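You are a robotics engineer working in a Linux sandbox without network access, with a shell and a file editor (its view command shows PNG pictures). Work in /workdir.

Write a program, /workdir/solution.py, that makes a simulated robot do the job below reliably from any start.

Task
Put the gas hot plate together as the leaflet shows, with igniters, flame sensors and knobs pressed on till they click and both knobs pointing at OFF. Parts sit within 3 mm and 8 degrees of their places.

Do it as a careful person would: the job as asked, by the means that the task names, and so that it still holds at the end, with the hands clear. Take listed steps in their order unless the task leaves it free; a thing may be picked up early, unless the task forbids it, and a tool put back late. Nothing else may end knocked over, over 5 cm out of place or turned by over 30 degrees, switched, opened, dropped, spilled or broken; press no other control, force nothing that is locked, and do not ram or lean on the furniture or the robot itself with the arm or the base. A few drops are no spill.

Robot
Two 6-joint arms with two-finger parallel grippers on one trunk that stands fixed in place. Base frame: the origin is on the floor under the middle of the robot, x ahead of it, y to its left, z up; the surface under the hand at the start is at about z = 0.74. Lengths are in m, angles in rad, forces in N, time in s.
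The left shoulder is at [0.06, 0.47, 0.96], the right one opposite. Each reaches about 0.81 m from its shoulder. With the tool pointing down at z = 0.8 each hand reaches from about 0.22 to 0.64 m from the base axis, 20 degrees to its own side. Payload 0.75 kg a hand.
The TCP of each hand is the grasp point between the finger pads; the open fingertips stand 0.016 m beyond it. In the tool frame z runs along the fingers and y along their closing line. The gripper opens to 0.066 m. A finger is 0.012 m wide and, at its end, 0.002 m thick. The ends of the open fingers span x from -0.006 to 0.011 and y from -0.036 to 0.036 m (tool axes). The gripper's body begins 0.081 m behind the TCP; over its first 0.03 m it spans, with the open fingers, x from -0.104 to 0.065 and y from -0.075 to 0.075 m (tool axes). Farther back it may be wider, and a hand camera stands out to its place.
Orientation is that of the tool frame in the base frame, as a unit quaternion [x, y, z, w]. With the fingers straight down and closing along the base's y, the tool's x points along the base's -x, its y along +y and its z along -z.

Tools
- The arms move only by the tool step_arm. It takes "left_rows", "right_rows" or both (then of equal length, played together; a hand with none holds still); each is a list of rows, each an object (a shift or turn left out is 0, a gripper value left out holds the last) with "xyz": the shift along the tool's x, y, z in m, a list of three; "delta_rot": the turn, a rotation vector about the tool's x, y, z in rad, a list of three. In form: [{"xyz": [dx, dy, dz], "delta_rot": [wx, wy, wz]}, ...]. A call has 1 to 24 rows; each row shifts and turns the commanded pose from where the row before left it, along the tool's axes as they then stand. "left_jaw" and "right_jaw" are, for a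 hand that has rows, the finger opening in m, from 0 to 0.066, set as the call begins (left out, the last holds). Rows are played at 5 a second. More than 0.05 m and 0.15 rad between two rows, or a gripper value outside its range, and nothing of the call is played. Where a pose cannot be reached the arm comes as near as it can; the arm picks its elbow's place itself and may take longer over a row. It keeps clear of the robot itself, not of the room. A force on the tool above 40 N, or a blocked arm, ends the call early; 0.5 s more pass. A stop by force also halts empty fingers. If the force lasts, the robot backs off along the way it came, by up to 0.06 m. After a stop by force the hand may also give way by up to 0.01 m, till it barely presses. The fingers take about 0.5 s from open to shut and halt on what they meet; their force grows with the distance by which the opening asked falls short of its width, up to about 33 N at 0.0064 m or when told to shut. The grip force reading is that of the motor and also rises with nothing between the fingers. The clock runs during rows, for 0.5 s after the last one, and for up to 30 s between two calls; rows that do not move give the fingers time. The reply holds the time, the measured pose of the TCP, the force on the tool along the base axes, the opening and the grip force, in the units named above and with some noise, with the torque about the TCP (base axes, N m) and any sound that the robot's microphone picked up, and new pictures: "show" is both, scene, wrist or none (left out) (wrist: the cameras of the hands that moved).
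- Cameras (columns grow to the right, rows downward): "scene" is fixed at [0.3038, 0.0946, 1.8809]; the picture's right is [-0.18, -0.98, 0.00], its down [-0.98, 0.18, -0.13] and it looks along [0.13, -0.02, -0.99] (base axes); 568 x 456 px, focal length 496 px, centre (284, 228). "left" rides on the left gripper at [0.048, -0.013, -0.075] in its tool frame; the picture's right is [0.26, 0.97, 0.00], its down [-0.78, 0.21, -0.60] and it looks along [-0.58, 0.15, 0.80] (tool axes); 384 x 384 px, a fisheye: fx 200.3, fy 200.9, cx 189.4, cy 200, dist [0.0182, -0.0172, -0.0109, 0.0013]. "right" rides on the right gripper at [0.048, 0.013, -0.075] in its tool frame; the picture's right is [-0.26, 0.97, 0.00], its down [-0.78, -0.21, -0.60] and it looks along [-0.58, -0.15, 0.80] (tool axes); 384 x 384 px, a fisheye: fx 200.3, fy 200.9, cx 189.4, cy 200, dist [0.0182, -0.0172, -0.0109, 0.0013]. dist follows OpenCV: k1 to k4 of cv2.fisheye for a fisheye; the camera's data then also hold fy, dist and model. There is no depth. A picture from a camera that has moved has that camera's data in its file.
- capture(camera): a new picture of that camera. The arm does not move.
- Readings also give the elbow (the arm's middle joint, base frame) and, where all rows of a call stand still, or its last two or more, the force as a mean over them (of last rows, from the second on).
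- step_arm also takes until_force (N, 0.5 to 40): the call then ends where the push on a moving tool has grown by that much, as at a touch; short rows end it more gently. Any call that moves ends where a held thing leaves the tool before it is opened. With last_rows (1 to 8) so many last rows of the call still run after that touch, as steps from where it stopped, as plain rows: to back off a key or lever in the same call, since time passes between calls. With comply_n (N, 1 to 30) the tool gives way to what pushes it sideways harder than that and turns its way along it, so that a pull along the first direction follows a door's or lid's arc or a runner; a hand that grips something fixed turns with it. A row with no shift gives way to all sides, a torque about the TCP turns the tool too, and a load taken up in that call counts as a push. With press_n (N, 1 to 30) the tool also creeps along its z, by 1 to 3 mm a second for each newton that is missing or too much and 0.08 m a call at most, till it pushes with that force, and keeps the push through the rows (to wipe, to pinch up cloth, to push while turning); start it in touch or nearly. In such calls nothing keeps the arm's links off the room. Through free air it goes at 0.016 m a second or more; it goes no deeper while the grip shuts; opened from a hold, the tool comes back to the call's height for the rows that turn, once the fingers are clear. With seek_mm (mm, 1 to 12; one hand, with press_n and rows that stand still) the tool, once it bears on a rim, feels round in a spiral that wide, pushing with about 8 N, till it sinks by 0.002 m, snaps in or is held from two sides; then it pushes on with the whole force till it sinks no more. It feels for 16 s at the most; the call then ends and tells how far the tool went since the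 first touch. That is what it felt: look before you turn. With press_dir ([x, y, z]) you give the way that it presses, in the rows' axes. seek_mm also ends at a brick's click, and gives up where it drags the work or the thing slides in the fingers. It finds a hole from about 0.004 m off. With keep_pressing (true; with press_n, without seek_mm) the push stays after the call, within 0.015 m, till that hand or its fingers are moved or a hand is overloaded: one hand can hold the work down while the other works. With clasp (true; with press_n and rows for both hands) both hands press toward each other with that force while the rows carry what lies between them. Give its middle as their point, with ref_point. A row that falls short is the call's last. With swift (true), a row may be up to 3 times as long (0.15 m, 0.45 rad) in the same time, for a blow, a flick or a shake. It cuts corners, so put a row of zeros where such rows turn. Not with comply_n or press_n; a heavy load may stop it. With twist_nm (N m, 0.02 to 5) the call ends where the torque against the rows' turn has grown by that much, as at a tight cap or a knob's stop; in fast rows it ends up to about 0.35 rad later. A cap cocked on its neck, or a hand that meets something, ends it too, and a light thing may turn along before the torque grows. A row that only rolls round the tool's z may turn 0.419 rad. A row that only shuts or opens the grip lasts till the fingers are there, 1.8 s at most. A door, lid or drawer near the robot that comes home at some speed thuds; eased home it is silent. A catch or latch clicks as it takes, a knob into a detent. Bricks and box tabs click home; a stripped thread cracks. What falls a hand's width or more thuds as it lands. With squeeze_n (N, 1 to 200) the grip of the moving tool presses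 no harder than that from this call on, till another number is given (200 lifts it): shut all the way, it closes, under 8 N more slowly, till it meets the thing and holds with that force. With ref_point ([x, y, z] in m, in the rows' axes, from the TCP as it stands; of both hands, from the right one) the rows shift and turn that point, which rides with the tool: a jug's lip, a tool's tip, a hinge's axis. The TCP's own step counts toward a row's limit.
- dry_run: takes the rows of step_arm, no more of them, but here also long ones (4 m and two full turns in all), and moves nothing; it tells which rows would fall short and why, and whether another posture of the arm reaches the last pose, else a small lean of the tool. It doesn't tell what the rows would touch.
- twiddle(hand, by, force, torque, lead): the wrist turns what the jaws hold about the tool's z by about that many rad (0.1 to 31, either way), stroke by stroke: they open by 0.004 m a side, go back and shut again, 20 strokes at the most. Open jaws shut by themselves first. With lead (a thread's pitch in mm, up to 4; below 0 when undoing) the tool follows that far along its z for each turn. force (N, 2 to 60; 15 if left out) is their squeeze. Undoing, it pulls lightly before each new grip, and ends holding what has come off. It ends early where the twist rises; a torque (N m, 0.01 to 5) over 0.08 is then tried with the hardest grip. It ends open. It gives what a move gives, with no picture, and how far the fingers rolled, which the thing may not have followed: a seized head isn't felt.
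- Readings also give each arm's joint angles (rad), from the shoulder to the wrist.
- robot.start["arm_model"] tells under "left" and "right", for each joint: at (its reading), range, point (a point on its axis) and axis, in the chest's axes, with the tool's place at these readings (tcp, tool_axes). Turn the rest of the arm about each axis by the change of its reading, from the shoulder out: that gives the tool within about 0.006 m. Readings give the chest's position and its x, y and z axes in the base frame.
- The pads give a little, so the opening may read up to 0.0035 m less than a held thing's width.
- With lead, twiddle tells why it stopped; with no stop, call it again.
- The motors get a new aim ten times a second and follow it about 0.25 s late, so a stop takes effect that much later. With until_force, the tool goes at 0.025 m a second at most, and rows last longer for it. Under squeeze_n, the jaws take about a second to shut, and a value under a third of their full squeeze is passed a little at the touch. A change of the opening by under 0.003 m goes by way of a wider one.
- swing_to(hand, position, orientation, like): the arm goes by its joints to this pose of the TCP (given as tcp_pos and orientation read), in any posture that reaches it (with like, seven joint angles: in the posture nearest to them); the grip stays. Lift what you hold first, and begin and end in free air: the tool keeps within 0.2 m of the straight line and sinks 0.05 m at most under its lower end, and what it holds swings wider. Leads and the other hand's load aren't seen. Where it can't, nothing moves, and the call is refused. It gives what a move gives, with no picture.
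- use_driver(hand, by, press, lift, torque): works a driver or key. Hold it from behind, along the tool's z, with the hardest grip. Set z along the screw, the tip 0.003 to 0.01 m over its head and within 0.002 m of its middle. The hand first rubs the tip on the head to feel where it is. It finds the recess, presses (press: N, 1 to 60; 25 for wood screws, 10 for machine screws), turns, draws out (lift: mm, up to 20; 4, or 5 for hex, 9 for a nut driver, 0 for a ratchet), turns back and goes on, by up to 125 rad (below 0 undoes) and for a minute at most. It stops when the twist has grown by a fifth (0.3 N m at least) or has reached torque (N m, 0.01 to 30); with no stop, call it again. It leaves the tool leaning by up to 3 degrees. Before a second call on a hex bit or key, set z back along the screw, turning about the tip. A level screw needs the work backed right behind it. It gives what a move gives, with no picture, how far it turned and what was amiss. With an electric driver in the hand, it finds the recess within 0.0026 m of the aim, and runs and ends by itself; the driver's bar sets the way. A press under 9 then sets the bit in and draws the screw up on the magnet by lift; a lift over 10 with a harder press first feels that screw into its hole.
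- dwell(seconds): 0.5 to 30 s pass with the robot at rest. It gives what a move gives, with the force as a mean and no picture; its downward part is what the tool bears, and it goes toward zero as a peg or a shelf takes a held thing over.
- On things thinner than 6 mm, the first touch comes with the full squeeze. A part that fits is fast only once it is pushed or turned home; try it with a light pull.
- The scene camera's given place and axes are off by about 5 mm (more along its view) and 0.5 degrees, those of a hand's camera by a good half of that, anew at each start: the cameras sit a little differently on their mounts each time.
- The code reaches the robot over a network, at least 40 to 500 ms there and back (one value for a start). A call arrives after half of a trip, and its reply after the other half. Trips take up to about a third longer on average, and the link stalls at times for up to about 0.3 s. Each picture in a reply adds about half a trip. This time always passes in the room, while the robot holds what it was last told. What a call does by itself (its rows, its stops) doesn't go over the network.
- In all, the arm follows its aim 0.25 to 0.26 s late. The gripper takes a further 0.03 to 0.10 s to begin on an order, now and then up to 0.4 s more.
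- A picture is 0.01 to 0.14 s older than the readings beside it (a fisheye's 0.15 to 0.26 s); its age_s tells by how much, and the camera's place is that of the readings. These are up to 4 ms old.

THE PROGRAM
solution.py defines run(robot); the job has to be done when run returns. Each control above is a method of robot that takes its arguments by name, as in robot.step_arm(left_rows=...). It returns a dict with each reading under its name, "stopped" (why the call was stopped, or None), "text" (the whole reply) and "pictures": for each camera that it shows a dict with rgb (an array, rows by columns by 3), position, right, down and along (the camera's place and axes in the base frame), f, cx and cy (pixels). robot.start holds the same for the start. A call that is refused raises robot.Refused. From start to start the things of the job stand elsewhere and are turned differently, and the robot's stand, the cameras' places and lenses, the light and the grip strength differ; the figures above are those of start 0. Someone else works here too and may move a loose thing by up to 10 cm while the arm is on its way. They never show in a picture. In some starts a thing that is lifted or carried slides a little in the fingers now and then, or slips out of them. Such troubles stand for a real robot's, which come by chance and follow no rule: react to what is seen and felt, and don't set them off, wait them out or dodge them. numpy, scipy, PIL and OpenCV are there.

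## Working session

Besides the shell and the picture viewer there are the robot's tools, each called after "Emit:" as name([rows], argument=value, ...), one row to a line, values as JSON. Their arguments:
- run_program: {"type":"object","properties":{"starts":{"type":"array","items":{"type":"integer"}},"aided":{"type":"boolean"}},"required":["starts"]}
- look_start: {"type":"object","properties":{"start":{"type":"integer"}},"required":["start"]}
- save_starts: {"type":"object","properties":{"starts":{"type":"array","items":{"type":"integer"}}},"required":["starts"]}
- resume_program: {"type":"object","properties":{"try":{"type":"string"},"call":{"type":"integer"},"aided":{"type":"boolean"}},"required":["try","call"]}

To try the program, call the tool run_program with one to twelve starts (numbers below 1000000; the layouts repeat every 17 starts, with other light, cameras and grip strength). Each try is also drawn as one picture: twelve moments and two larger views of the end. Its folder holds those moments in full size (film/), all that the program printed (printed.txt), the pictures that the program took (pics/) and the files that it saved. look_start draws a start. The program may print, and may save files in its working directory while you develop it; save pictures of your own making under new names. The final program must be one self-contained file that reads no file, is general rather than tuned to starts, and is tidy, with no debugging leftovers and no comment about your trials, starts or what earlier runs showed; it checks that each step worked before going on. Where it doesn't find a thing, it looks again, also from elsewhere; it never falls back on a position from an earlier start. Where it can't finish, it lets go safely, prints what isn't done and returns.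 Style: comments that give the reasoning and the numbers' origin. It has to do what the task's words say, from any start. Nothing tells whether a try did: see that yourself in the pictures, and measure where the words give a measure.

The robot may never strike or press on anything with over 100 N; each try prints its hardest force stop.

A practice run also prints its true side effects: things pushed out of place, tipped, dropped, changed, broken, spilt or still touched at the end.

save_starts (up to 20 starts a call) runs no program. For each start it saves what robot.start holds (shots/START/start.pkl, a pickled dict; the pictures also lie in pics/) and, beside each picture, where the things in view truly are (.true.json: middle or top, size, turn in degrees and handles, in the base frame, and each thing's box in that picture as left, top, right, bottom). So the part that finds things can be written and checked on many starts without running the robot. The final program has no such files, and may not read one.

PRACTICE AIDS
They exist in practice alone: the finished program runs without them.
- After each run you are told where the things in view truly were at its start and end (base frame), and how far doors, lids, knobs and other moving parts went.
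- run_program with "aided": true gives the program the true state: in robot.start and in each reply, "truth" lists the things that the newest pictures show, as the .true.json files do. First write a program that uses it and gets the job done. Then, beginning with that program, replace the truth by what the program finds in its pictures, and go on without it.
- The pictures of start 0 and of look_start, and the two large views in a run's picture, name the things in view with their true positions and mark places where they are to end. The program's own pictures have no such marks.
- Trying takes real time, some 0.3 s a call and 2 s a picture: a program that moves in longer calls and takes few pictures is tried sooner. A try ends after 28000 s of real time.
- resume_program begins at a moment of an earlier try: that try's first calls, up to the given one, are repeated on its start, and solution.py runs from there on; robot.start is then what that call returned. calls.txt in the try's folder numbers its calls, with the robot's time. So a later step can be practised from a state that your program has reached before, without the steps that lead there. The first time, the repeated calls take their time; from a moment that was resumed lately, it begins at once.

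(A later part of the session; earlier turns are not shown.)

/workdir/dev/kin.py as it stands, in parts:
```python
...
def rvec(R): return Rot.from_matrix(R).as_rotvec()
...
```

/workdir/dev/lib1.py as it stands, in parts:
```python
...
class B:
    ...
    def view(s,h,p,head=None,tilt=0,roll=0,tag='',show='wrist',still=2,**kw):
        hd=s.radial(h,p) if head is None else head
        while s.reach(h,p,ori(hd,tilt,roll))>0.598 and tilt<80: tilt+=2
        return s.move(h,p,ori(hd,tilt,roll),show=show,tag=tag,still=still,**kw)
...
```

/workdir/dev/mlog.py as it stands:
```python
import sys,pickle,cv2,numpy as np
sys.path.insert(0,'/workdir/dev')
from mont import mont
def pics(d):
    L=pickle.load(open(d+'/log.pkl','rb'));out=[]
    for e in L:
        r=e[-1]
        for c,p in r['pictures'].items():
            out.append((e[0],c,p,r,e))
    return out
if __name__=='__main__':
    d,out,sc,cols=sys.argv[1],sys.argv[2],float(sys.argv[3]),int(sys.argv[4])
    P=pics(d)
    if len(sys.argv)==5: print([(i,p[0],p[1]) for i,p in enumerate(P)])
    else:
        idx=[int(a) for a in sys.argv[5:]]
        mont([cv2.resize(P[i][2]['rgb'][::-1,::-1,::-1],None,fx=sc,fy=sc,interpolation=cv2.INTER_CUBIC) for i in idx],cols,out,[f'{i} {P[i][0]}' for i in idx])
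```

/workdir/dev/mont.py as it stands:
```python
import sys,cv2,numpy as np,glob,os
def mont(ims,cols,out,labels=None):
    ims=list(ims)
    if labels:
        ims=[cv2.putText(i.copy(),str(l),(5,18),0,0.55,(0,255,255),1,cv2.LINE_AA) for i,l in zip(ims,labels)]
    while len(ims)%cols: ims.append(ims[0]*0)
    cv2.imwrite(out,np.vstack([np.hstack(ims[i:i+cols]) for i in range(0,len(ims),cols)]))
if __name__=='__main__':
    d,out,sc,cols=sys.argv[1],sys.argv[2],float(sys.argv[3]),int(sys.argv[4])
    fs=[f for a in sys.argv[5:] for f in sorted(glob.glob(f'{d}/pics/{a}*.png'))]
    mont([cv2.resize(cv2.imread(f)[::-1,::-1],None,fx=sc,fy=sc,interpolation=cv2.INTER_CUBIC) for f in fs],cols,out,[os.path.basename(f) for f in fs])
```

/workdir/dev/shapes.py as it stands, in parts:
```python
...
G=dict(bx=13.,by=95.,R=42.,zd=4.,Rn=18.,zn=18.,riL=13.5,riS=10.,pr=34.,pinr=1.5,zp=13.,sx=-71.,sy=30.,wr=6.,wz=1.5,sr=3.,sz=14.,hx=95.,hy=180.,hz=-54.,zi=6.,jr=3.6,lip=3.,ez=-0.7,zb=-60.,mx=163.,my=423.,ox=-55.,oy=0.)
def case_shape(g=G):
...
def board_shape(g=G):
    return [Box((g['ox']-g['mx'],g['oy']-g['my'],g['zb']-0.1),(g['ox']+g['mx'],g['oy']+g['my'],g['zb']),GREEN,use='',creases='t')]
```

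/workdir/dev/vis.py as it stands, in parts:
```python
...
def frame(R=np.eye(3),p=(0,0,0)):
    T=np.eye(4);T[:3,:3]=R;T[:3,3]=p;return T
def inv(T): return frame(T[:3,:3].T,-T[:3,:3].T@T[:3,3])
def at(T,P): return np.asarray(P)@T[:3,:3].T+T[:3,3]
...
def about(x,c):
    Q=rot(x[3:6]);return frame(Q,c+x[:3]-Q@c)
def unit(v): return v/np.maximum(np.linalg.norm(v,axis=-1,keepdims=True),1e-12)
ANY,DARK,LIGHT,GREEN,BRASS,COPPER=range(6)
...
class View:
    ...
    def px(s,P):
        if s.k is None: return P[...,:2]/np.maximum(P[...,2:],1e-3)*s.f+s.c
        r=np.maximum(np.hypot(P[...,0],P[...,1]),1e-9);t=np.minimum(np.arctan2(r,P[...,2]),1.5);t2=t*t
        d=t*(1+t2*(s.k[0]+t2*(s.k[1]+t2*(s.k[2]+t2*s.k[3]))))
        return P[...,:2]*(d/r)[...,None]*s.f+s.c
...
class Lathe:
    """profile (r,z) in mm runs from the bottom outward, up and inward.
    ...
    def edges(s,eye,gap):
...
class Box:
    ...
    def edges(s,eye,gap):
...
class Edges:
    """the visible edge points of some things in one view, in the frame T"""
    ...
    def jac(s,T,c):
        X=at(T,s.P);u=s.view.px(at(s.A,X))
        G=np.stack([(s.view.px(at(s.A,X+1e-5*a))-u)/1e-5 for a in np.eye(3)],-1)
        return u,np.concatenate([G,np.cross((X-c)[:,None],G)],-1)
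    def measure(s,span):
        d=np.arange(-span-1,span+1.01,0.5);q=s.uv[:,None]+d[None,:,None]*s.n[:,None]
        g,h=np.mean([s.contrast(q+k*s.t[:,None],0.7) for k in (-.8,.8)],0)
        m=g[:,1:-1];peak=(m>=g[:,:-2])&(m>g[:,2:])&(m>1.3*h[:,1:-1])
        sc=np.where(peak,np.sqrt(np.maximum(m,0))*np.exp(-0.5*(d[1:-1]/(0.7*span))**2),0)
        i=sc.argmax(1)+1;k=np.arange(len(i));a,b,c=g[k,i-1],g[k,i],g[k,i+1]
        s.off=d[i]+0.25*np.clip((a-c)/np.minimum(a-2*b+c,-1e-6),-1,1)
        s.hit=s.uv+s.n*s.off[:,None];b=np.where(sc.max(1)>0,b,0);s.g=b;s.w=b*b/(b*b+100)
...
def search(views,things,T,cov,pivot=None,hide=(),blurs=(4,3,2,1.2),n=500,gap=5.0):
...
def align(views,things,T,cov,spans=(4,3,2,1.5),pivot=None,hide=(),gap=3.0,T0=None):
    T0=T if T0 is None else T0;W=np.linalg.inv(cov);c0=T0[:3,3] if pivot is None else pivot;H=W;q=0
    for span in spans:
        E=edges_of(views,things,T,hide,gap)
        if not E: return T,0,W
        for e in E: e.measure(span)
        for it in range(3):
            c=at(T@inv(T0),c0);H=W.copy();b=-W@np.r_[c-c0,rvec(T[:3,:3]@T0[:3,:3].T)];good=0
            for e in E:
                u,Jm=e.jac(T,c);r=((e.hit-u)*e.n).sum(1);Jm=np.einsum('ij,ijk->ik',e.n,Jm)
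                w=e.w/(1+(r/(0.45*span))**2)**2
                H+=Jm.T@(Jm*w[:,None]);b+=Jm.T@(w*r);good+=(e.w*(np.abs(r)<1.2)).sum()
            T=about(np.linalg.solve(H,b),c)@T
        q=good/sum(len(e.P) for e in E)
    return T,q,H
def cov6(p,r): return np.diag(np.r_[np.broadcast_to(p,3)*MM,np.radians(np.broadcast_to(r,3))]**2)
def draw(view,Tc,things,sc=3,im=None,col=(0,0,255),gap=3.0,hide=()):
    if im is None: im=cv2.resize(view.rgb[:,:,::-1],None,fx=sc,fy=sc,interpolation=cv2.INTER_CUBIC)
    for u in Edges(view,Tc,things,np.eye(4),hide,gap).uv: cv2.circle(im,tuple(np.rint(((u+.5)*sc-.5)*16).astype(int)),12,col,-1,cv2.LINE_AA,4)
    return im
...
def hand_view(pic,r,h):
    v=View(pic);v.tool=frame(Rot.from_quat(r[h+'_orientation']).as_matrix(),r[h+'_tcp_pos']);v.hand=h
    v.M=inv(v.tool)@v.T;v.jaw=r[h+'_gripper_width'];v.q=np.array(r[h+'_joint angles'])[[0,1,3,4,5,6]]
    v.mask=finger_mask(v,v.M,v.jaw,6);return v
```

View /workdir/tmp/a.png

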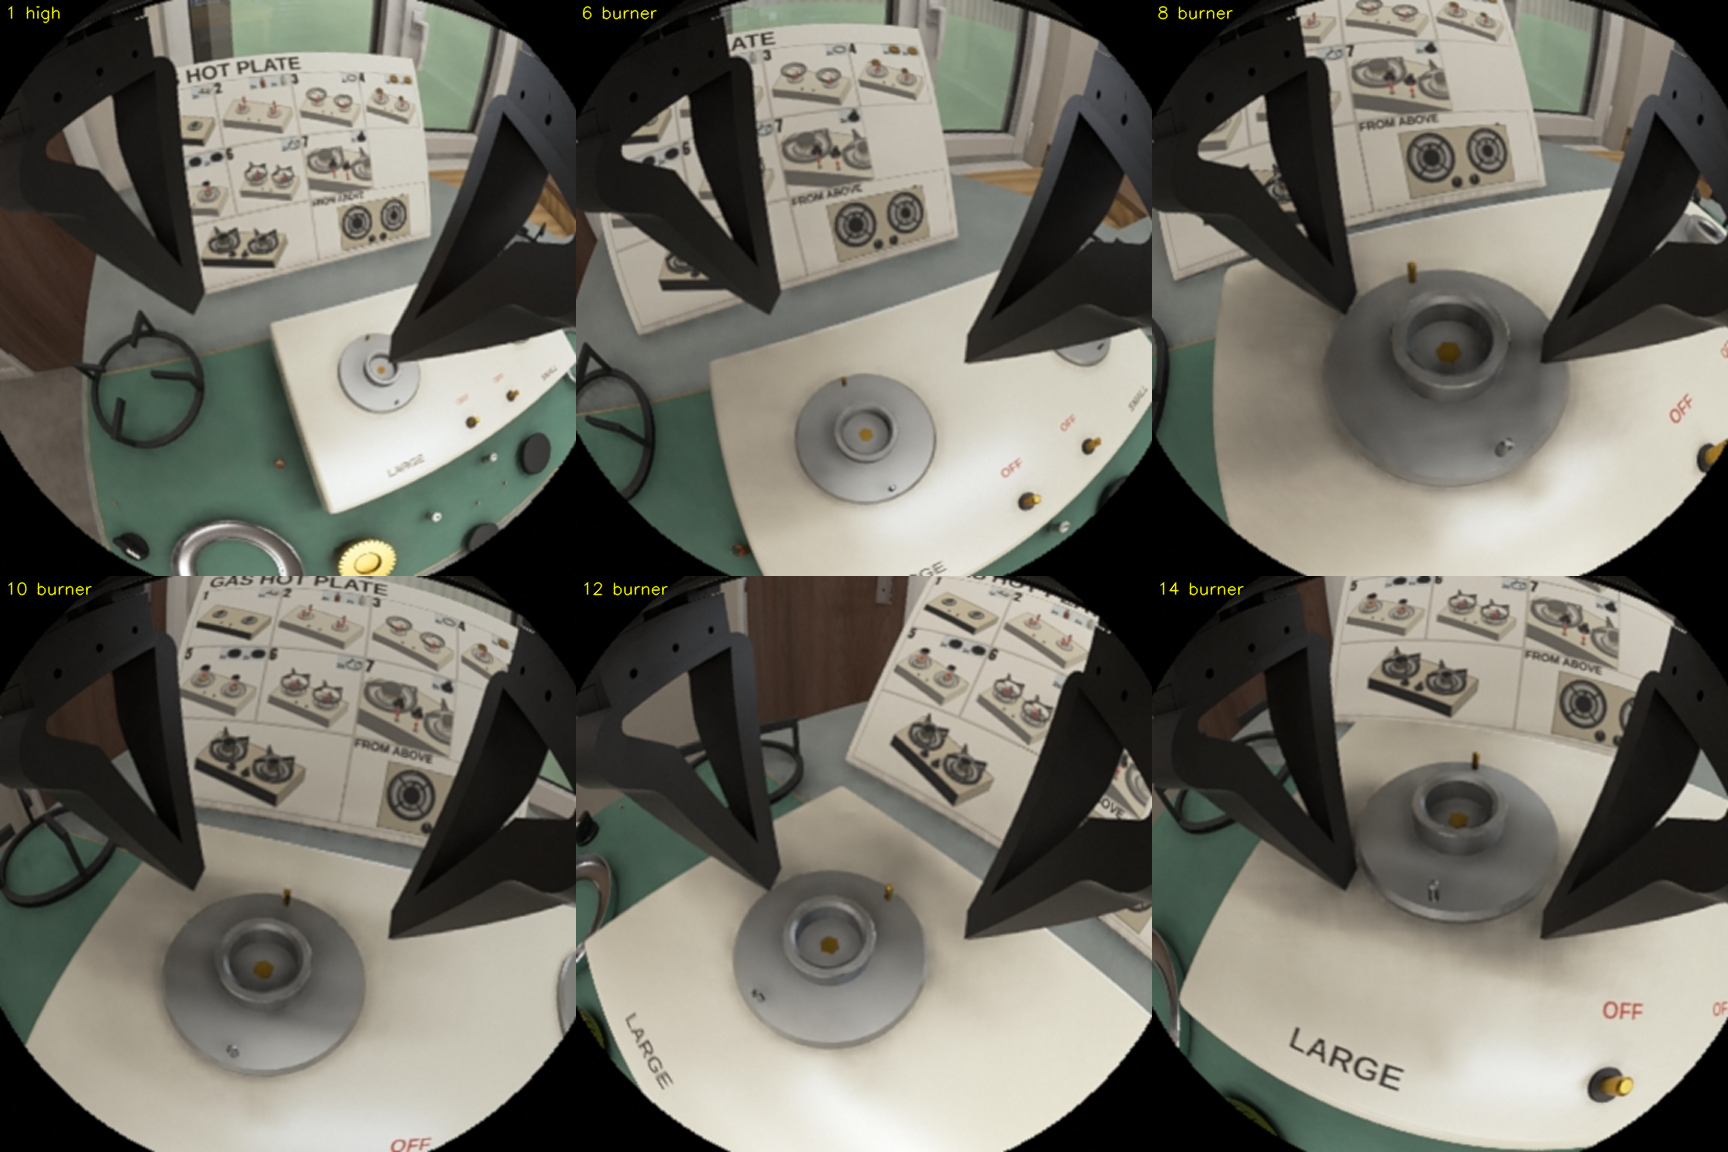

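```bash
cd /workdir && cat > dev/ba.py <<'EOF'
from vis import *
from scipy.spatial import cKDTree
def model_pts(view,Tc,things):
    out={};A=inv(Tc)
    for m,(shape,Ts) in enumerate(things):
        eye=at(inv(Ts),Tc[:3,3])
        for k,b in enumerate(shape):
            for P,Tn,N,tone,ID in b.edges(eye,1.5*np.linalg.norm(eye-b.c)/view.f[0]):
                if len(P): out.setdefault(ID[0]+100*k+10000*m,[]).append((at(Ts,P),Tn@Ts[:3,:3].T,N@Ts[:3,:3].T))
    res={}
    for i,l in out.items():
        P,Tn,N=[np.concatenate(a) for a in zip(*l)]
        uv=view.px(at(A,P));t=unit(view.px(at(A,P+1e-5*Tn))-uv);n=np.c_[t[:,1],-t[:,0]]
        n=n*np.where(((view.px(at(A,P+1e-5*N))-uv)*n).sum(1)<0,-1,1)[:,None]
        res[i]=(uv,n)
    return res
def resid(e,Tc,things,base=None):
    M=model_pts(e.view,Tc,things);r=np.full(len(e.id),np.nan)
    for i in np.unique(e.id):
        if i in M:
            k=e.id==i;uv,n=M[i];j=np.argmin(((e.uv[k][:,None]-uv[None])**2).sum(-1)+1e4*((e.n[k]@n.T)<0.5),1)
            r[k]=((e.hit[k]-uv[j])*n[j]).sum(1)
    return r
def ba(fn,g,free,views,Ts,spans=(3,2,1.5,1.5),sig=2.0,cov=cov6(10,5),fixpose=False,gap=2.0):
    """fn(g,i)->things in world; Ts camera poses"""
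    g=dict(g);g0=dict(g);Ts=list(Ts);n=len(free);m=len(views)
    for span in spans:
        H=np.zeros((n+6*m,)*2);b=np.zeros(n+6*m);tot=0;cnt=0
        for a,k in enumerate(free):
            H[a,a]+=1/sig**2;b[a]+=(g0[k]-g[k])/sig**2
        for i,v in enumerate(views):
            th=fn(g,i);e=Edges(v,Ts[i],th,np.eye(4),gap=gap);e.measure(span)
            r0=resid(e,Ts[i],th);Jm=np.zeros((len(r0),n+6*m))
            for a,k in enumerate(free):
                Jm[:,a]=-(resid(e,Ts[i],fn({**g,k:g[k]+0.1},i))-resid(e,Ts[i],fn({**g,k:g[k]-0.1},i)))/0.2
            Jm=np.nan_to_num(Jm);Jm[np.abs(Jm)>8]=0
            u,Jp=e.jac(np.eye(4),Ts[i][:3,3]);sl=slice(n+6*i,n+6*i+6)
            Jm[:,sl]=-np.einsum('ij,ijk->ik',e.n,Jp)
            r=e.off;w=e.w/(1+(r/(0.45*span))**2)**2*4
            H+=Jm.T@(Jm*w[:,None]);b+=Jm.T@(w*r);tot+=(w*r*r).sum();cnt+=w.sum()
            H[sl,sl]+=np.linalg.inv(cov)*(1e8 if fixpose else 1)
        d=np.linalg.solve(H,b);sd=np.sqrt(np.diag(np.linalg.inv(H)))
        for a,k in enumerate(free): g[k]+=d[a]
        Ts=[about(d[n+6*i:n+6*i+6],T[:3,3])@T for i,T in enumerate(Ts)]
        print('span',span,'rms',round(np.sqrt(tot/cnt),3),'n',int(cnt/4),' '.join(f'{k}={g[k]:.2f}({sd[a]:.2f})' for a,k in enumerate(free)))
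    return g,Ts
EOF
cat > tmp/t.py <<'EOF'
import sys;sys.path.insert(0,'dev')
from mlog import *
from shapes import *
from ba import *
np.set_printoptions(precision=2, suppress=True, linewidth=160)
P=pics('runs/004_start4')
G.update(R=40,zi=4,zp=14)
C=frame(p=(0.505,0.01,0.812))
fn=lambda g,i:[(case_shape(g)+board_shape(g),C)]
V=[];Ts=[]
for i in (7,9,12,14,1,6,8,10,11,13):
    v=hand_view(P[i][2],P[i][3],P[i][1]);th=[(case_shape()+board_shape(),np.eye(4))];pv=v.T[:3,3]
    T=search([(v,v.T)],th,C,cov6(6,2.5),pv)
    T,q,H=align([(v,v.T)],th,T,cov6(6,2.5),pivot=pv,T0=C)
    V.append(v);Ts.append(C@inv(T)@v.T)
g,Ts=ba(fn,G,'bx by R zd Rn zn riL pr pinr zp sx sy wr wz sr sz zi jr zb mx my'.split(),V,Ts,spans=(4,4,3,3,2,2,1.5,1.5),sig=4)
ims=[]
for v,Tc in zip(V,Ts):
    print((Tc[:3,3]-v.T[:3,3])*1000,np.degrees(rvec(Tc[:3,:3]@v.T[:3,:3].T)))
    ims.append(draw(v,Tc,fn(g,0),sc=2.2)[::-1,::-1])
mont(ims[:4],2,'tmp/a.png')
pickle.dump((g,Ts),open('tmp/ba.pkl','wb'))
EOF
time python3 tmp/t.py
```

```text
span 4 rms 0.473 n 2766 bx=11.96(0.06) by=95.50(0.05) R=40.20(0.04) zd=4.02(0.09) Rn=18.00(4.00) zn=18.00(4.00) riL=13.50(4.00) pr=34.18(0.11) pinr=1.24(0.05) zp=14.13(0.17) sx=-71.47(0.09) sy=30.08(0.08) wr=5.56(0.07) wz=2.15(0.30) sr=2.61(0.06) sz=12.48(0.25) zi=7.18(0.35) jr=3.13(0.10) zb=-62.84(0.44) mx=163.01(0.36) my=426.11(1.03)
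span 4 rms 0.341 n 3009 bx=11.81(0.06) by=95.61(0.04) R=40.25(0.03) zd=3.94(0.09) Rn=18.00(4.00) zn=18.00(4.00) riL=13.50(4.00) pr=34.14(0.10) pinr=1.20(0.04) zp=14.15(0.16) sx=-71.59(0.08) sy=30.10(0.07) wr=5.69(0.06) wz=2.25(0.26) sr=2.61(0.05) sz=12.08(0.19) zi=6.88(0.20) jr=3.33(0.07) zb=-63.12(0.42) mx=163.02(0.34) my=426.43(1.00)
span 3 rms 0.292 n 2921 bx=11.83(0.06) by=95.64(0.04) R=40.29(0.04) zd=3.89(0.09) Rn=18.00(4.00) zn=18.00(4.00) riL=13.50(4.00) pr=34.10(0.10) pinr=1.20(0.04) zp=14.16(0.16) sx=-71.61(0.08) sy=30.10(0.07) wr=5.74(0.06) wz=2.07(0.25) sr=2.63(0.06) sz=11.94(0.20) zi=6.72(0.20) jr=3.39(0.07) zb=-63.32(0.43) mx=163.19(0.34) my=426.98(1.04)
span 3 rms 0.287 n 2931 bx=11.84(0.06) by=95.65(0.04) R=40.30(0.04) zd=3.86(0.09) Rn=18.00(4.00) zn=18.00(4.00) riL=13.50(4.00) pr=34.06(0.10) pinr=1.20(0.04) zp=14.19(0.16) sx=-71.62(0.08) sy=30.11(0.07) wr=5.76(0.06) wz=2.04(0.25) sr=2.63(0.06) sz=11.91(0.20) zi=6.64(0.19) jr=3.41(0.07) zb=-63.36(0.43) mx=163.23(0.34) my=427.09(1.04)
span 2 rms 0.244 n 2727 bx=11.86(0.06) by=95.66(0.05) R=40.32(0.04) zd=3.85(0.10) Rn=18.00(4.00) zn=18.00(4.00) riL=13.50(4.00) pr=34.06(0.11) pinr=1.20(0.05) zp=14.22(0.17) sx=-71.64(0.08) sy=30.13(0.08) wr=5.77(0.06) wz=1.98(0.26) sr=2.64(0.06) sz=11.82(0.22) zi=6.59(0.20) jr=3.41(0.08) zb=-63.47(0.45) mx=163.34(0.35) my=427.31(1.08)
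span 2 rms 0.24 n 2736 bx=11.86(0.06) by=95.66(0.05) R=40.33(0.04) zd=3.84(0.10) Rn=18.00(4.00) zn=18.00(4.00) riL=13.50(4.00) pr=34.05(0.11) pinr=1.19(0.05) zp=14.23(0.17) sx=-71.65(0.08) sy=30.13(0.08) wr=5.79(0.06) wz=1.90(0.26) sr=2.64(0.06) sz=11.76(0.22) zi=6.57(0.20) jr=3.41(0.08) zb=-63.51(0.45) mx=163.40(0.36) my=427.36(1.09)
span 1.5 rms 0.213 n 2547 bx=11.87(0.07) by=95.67(0.05) R=40.34(0.04) zd=3.81(0.10) Rn=18.00(4.00) zn=18.00(4.00) riL=13.50(4.00) pr=34.05(0.11) pinr=1.19(0.05) zp=14.24(0.18) sx=-71.67(0.09) sy=30.16(0.08) wr=5.81(0.06) wz=1.78(0.27) sr=2.64(0.06) sz=11.65(0.24) zi=6.54(0.21) jr=3.40(0.08) zb=-63.56(0.47) mx=163.48(0.38) my=427.39(1.14)
span 1.5 rms 0.21 n 2558 bx=11.87(0.07) by=95.68(0.05) R=40.34(0.04) zd=3.79(0.10) Rn=18.00(4.00) zn=18.00(4.00) riL=13.50(4.00) pr=34.05(0.11) pinr=1.19(0.05) zp=14.26(0.18) sx=-71.69(0.09) sy=30.17(0.08) wr=5.82(0.06) wz=1.71(0.27) sr=2.65(0.06) sz=11.58(0.24) zi=6.52(0.21) jr=3.40(0.08) zb=-63.56(0.47) mx=163.50(0.38) my=427.38(1.14)
[-2.92 -3.   -4.  ] [-1.06 -2.46  0.01]
[-0.99 -4.55 -0.62] [-1.22 -1.69  0.23]
[-3.53 -1.03 -1.83] [-1.16 -2.19 -0.22]
[-2.34 -1.86 -3.94] [-1.04 -1.76 -0.04]
[-2.18 -2.93 -1.97] [-0.27 -2.12  0.02]
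[-3.27 -2.4  -3.48] [-1.17 -2.46 -0.04]
[-1.29 -3.79 -2.98] [-0.88 -2.   -0.07]
[-2.28 -2.51 -2.53] [-0.96 -2.15 -0.4 ]
[-2.92 -5.53 -2.84] [-0.44 -2.28  0.48]
[-2.62 -5.38 -2.49] [-0.47 -1.78  0.31]
real	0m27.720s
user	0m34.868s
sys	0m1.071s
```

View /workdir/tmp/a.png

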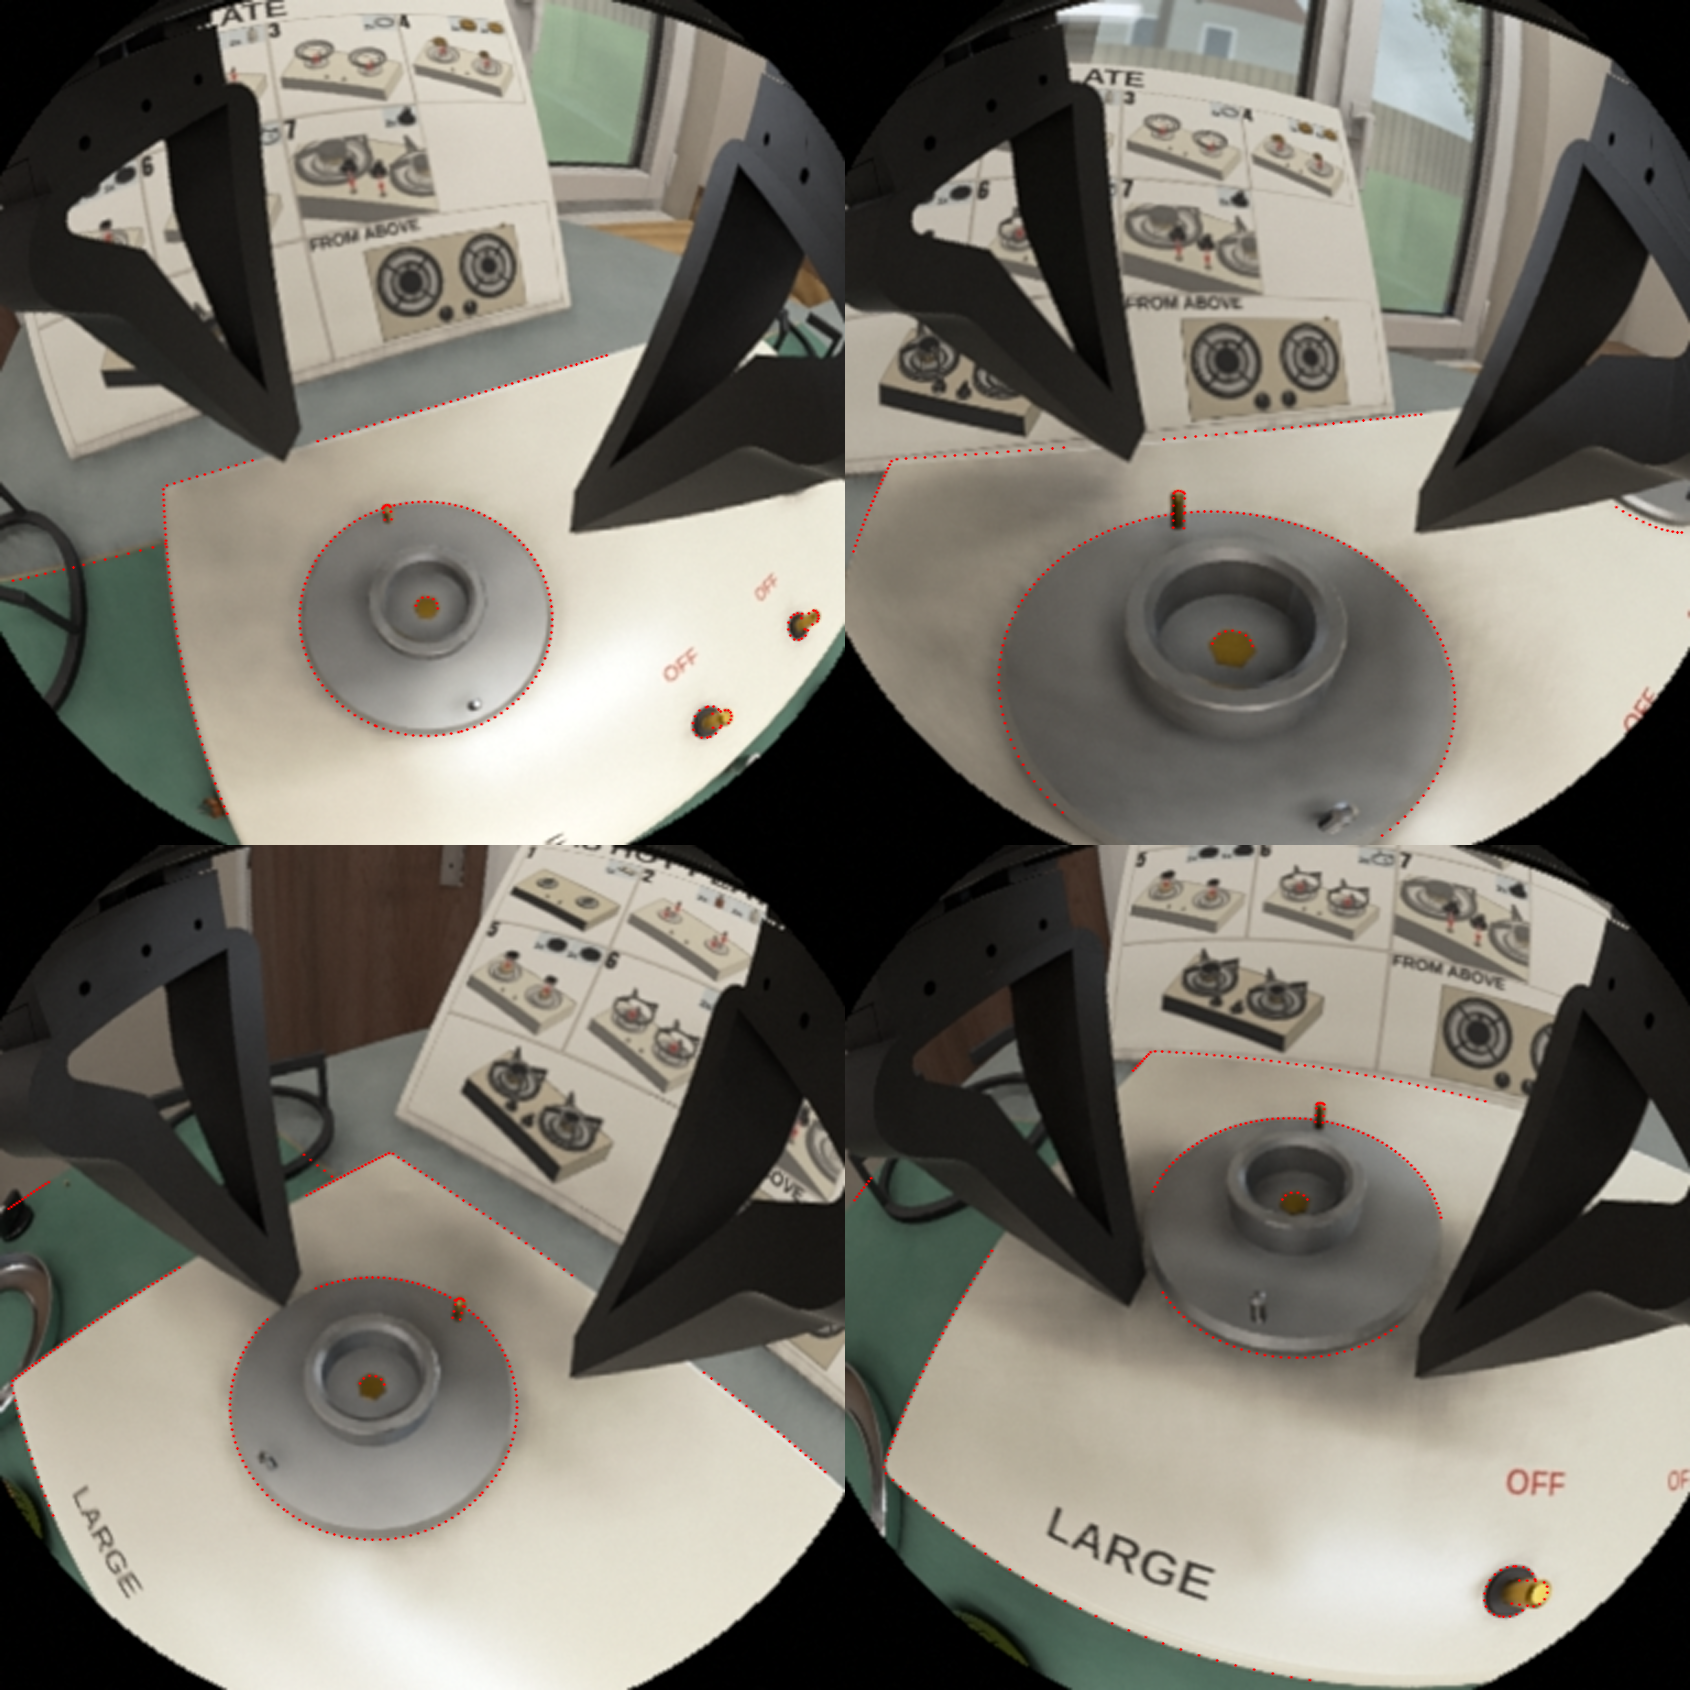

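```bash
cd /workdir && cat > dev/shapes.py <<'EOF'
from vis import *
G=dict(bx=12.,by=95.,R=40.,zd=4.,Rn=17.,zn=18.,riL=13.,riS=10.,RnS=14.,pr=34.,pf=34.,pinr=1.2,zp=14.,sx=-71.,sy=30.,wr=5.8,wz=1.5,sr=2.6,sz=12.,hx=95.,hy=180.,hz=-54.,zi=6.5,zf=4.,jr=3.4,lip=3.,ez=-0.7,zb=-60.,mx=163.,my=423.,ox=-55.,oy=0.)
def case_shape(g=G):
    S=[Box((-g['hx'],-g['hy'],-g['lip']),(g['hx'],g['hy'],g['ez']),LIGHT,use='t'),Box((-g['hx']+.5,-g['hy']+.5,g['hz']),(g['hx']-.5,g['hy']-.5,-g['lip']),use='')]
    for sg,ri,Rn in ((1,g['riL'],g['Rn']),(-1,g['riS'],g['RnS'])):
        c=(g['bx'],sg*g['by'])
        S.append(Lathe([(0,0),(g['R'],0),(g['R'],g['zd']),(0,g['zd'])],DARK,at=c))
        S.append(Lathe([(0,0),(Rn,0),(Rn,g['zn']),(ri,g['zn']),(ri,g['zf']),(0,g['zf'])],rims=(),walls=(),creases=(2,3,4),at=c))
        S.append(Lathe([(0,0),(g['jr'],g['zf']),(g['jr'],g['zi']),(0,g['zi'])],BRASS,at=c,walls=()))
        S.append(Lathe([(0,g['zd']),(g['pinr'],g['zd']),(g['pinr'],g['zp']),(0,g['zp'])],BRASS,at=(g['bx']+g['pr'],sg*g['by'])))
        S.append(Lathe([(0,g['zd']),(g['pinr'],g['zd']),(g['pinr'],g['zp']),(0,g['zp'])],ANY,at=(g['bx']-g['pf'],sg*g['by'])))
        S.append(Lathe([(0,0),(g['wr'],0),(g['wr'],g['wz']),(0,g['wz'])],DARK,at=(g['sx'],sg*g['sy'])))
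        S.append(Lathe([(0,g['wz']),(g['sr'],g['wz']),(g['sr'],g['sz']),(0,g['sz'])],BRASS,at=(g['sx'],sg*g['sy'])))
    return S
def board_shape(g=G):
    return [Box((g['ox']-g['mx'],g['oy']-g['my'],g['zb']-0.1),(g['ox']+g['mx'],g['oy']+g['my'],g['zb']),GREEN,use='',creases='t')]
EOF
cat > tmp/t.py <<'EOF'
import sys;sys.path.insert(0,'dev')
from mlog import *
from shapes import *
from ba import *
np.set_printoptions(precision=2, suppress=True, linewidth=160)
P=pics('runs/004_start4')
C=frame(p=(0.505,0.01,0.812))
fn=lambda g,i:[(case_shape(g)+board_shape(g),C)]
V=[hand_view(P[i][2],P[i][3],P[i][1]) for i in (7,9,12,14,1,6,8,10,11,13)]
_,Ts=pickle.load(open('tmp/ba.pkl','rb'))
g,Ts=ba(fn,G,'bx hx hy ez zd Rn zn riL zf pr pf pinr zp sx sy wr wz sr sz zi jr zb mx my'.split(),V,Ts,spans=(3,3,2,2,1.5,1.5),sig=3)
ims=[]
for v,Tc in zip(V,Ts):
    print((Tc[:3,3]-v.T[:3,3])*1000,np.degrees(rvec(Tc[:3,:3]@v.T[:3,:3].T)))
    ims.append(draw(v,Tc,fn(g,0),sc=4,gap=5)[::-1,::-1][700:1536,300:1300])
mont([ims[i] for i in (1,3,6,7)],2,'tmp/a.png')
pickle.dump((g,Ts),open('tmp/ba2.pkl','wb'))
EOF
time python3 tmp/t.py
```

```text
span 3 rms 0.553 n 3116 bx=11.69(0.06) hx=94.19(0.09) hy=179.18(0.09) ez=-1.48(0.12) zd=3.04(0.09) Rn=16.85(0.02) zn=16.94(0.09) riL=12.98(0.02) zf=3.84(0.11) pr=33.92(0.10) pf=33.81(0.05) pinr=1.24(0.04) zp=13.21(0.17) sx=-71.07(0.09) sy=30.20(0.08) wr=5.80(0.07) wz=1.09(0.29) sr=2.58(0.08) sz=11.40(0.23) zi=5.59(0.22) jr=3.40(0.09) zb=-62.84(0.50) mx=161.43(0.41) my=422.05(1.11)
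span 3 rms 0.423 n 3689 bx=11.72(0.06) hx=93.92(0.08) hy=178.87(0.08) ez=-1.52(0.11) zd=2.92(0.08) Rn=16.80(0.02) zn=16.71(0.08) riL=13.04(0.02) zf=3.84(0.09) pr=33.81(0.09) pf=33.75(0.05) pinr=1.24(0.03) zp=13.12(0.14) sx=-70.86(0.08) sy=30.15(0.07) wr=5.84(0.05) wz=1.23(0.24) sr=2.60(0.05) sz=11.36(0.20) zi=5.61(0.19) jr=3.40(0.08) zb=-62.88(0.43) mx=161.02(0.34) my=421.26(0.96)
span 2 rms 0.316 n 3409 bx=11.75(0.06) hx=93.83(0.08) hy=178.80(0.08) ez=-1.47(0.12) zd=2.94(0.09) Rn=16.78(0.02) zn=16.74(0.08) riL=13.09(0.02) zf=3.85(0.10) pr=33.76(0.09) pf=33.71(0.05) pinr=1.24(0.03) zp=13.20(0.15) sx=-70.78(0.08) sy=30.12(0.07) wr=5.83(0.06) wz=1.28(0.25) sr=2.60(0.06) sz=11.35(0.21) zi=5.73(0.20) jr=3.39(0.08) zb=-62.70(0.44) mx=160.89(0.35) my=421.03(0.98)
span 2 rms 0.311 n 3445 bx=11.77(0.06) hx=93.79(0.08) hy=178.77(0.08) ez=-1.43(0.11) zd=2.95(0.09) Rn=16.77(0.02) zn=16.74(0.08) riL=13.14(0.02) zf=3.81(0.10) pr=33.74(0.09) pf=33.69(0.05) pinr=1.24(0.03) zp=13.23(0.15) sx=-70.74(0.08) sy=30.10(0.07) wr=5.83(0.06) wz=1.31(0.25) sr=2.61(0.06) sz=11.35(0.21) zi=5.77(0.19) jr=3.39(0.07) zb=-62.63(0.44) mx=160.85(0.35) my=420.99(0.98)
span 1.5 rms 0.261 n 3142 bx=11.77(0.06) hx=93.76(0.08) hy=178.76(0.08) ez=-1.37(0.12) zd=3.01(0.09) Rn=16.77(0.02) zn=16.79(0.09) riL=13.19(0.02) zf=3.82(0.10) pr=33.71(0.09) pf=33.67(0.06) pinr=1.24(0.03) zp=13.32(0.16) sx=-70.74(0.09) sy=30.09(0.07) wr=5.83(0.06) wz=1.32(0.26) sr=2.60(0.06) sz=11.34(0.22) zi=5.84(0.20) jr=3.39(0.08) zb=-62.58(0.46) mx=160.88(0.36) my=421.06(1.01)
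span 1.5 rms 0.259 n 3156 bx=11.78(0.06) hx=93.75(0.08) hy=178.75(0.08) ez=-1.33(0.12) zd=3.04(0.09) Rn=16.77(0.02) zn=16.81(0.09) riL=13.23(0.02) zf=3.79(0.10) pr=33.70(0.09) pf=33.66(0.06) pinr=1.24(0.03) zp=13.37(0.16) sx=-70.74(0.09) sy=30.07(0.07) wr=5.83(0.06) wz=1.31(0.26) sr=2.59(0.06) sz=11.34(0.22) zi=5.87(0.19) jr=3.39(0.08) zb=-62.61(0.46) mx=160.95(0.37) my=421.28(1.03)
[-1.47 -4.14 -5.48] [-0.95 -1.99  0.11]
[-0.66 -5.63 -1.75] [-1.08 -1.59  0.33]
[-3.41 -1.13 -3.68] [-1.14 -2.19 -0.29]
[-0.94 -1.93 -5.21] [-1.18 -1.49 -0.03]
[-0.38 -4.35 -5.74] [-0.43 -1.88  0.07]
[-1.41 -3.5  -5.29] [-1.08 -1.97  0.07]
[-0.97 -4.88 -4.25] [-0.78 -1.89  0.06]
[-0.99 -2.17 -3.53] [-1.27 -1.7  -0.55]
[-1.96 -6.25 -4.33] [-0.55 -1.92  0.36]
[-3.  -6.5 -4.5] [-0.54 -1.81  0.34]
real	0m33.011s
user	0m38.860s
sys	0m0.256s
```

View /workdir/tmp/a.png

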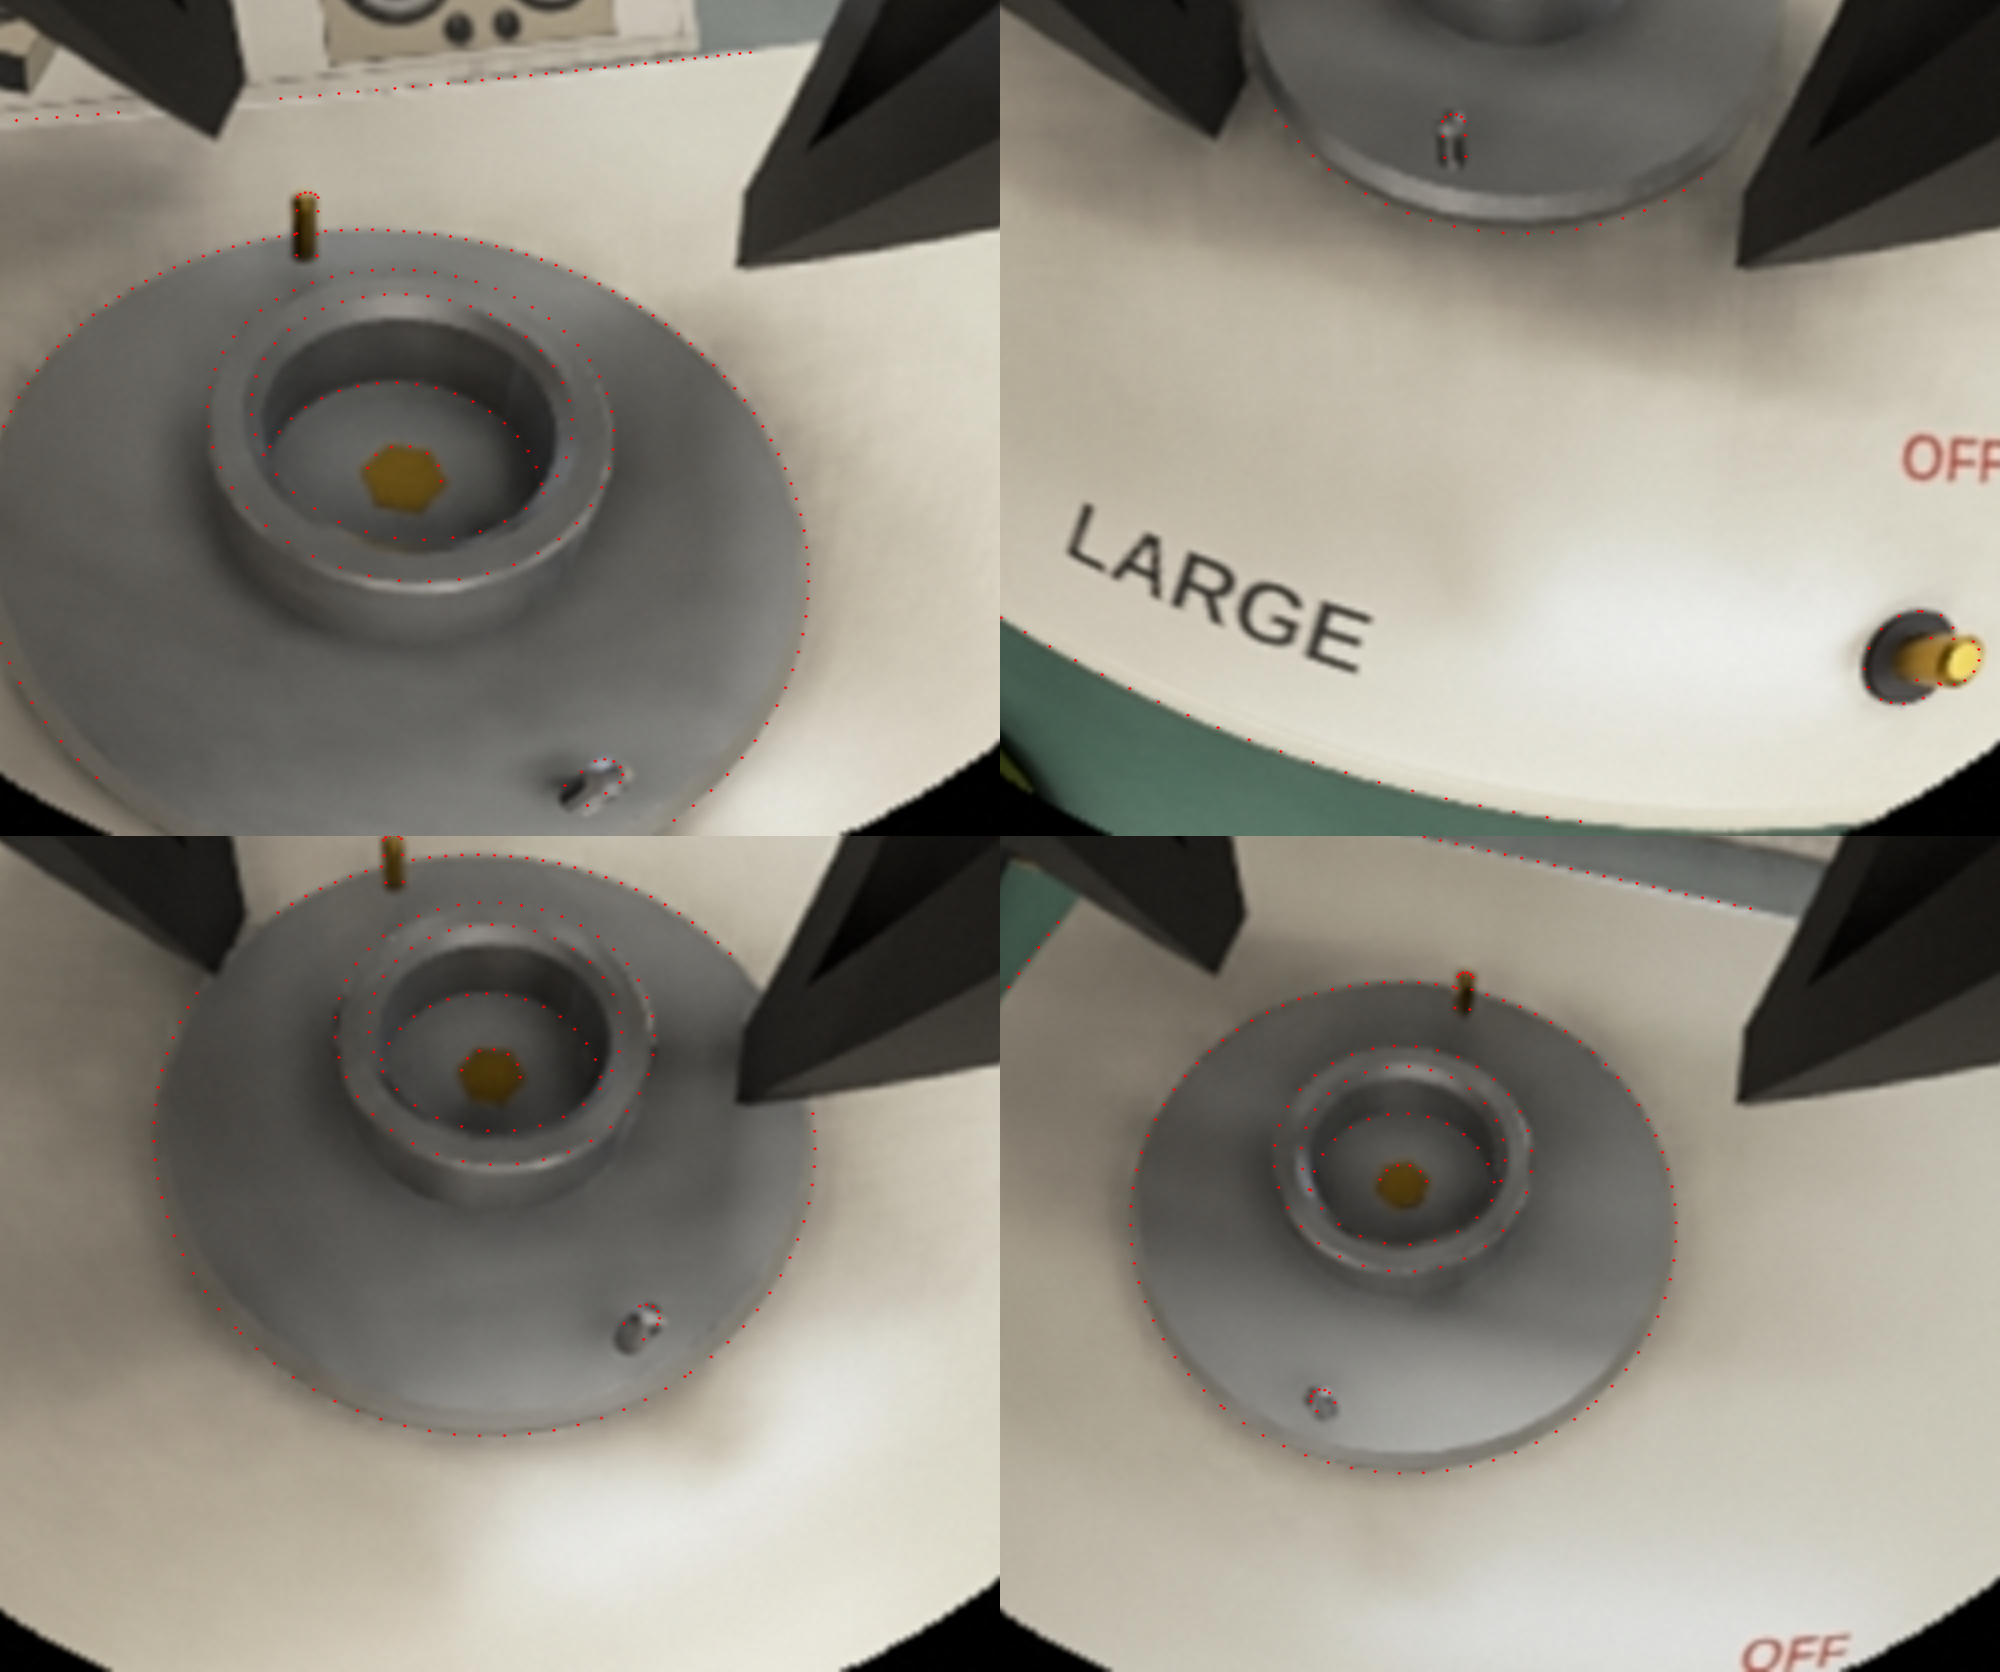

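```bash
cd /workdir && python3 dev/mlog.py runs/004_start4 tmp/a.png 1.3 4 $(seq 22 37); python3 dev/mlog.py runs/004_start4 tmp/b.png 1.3 3 $(seq 38 46)
```

```text
(no output)
```

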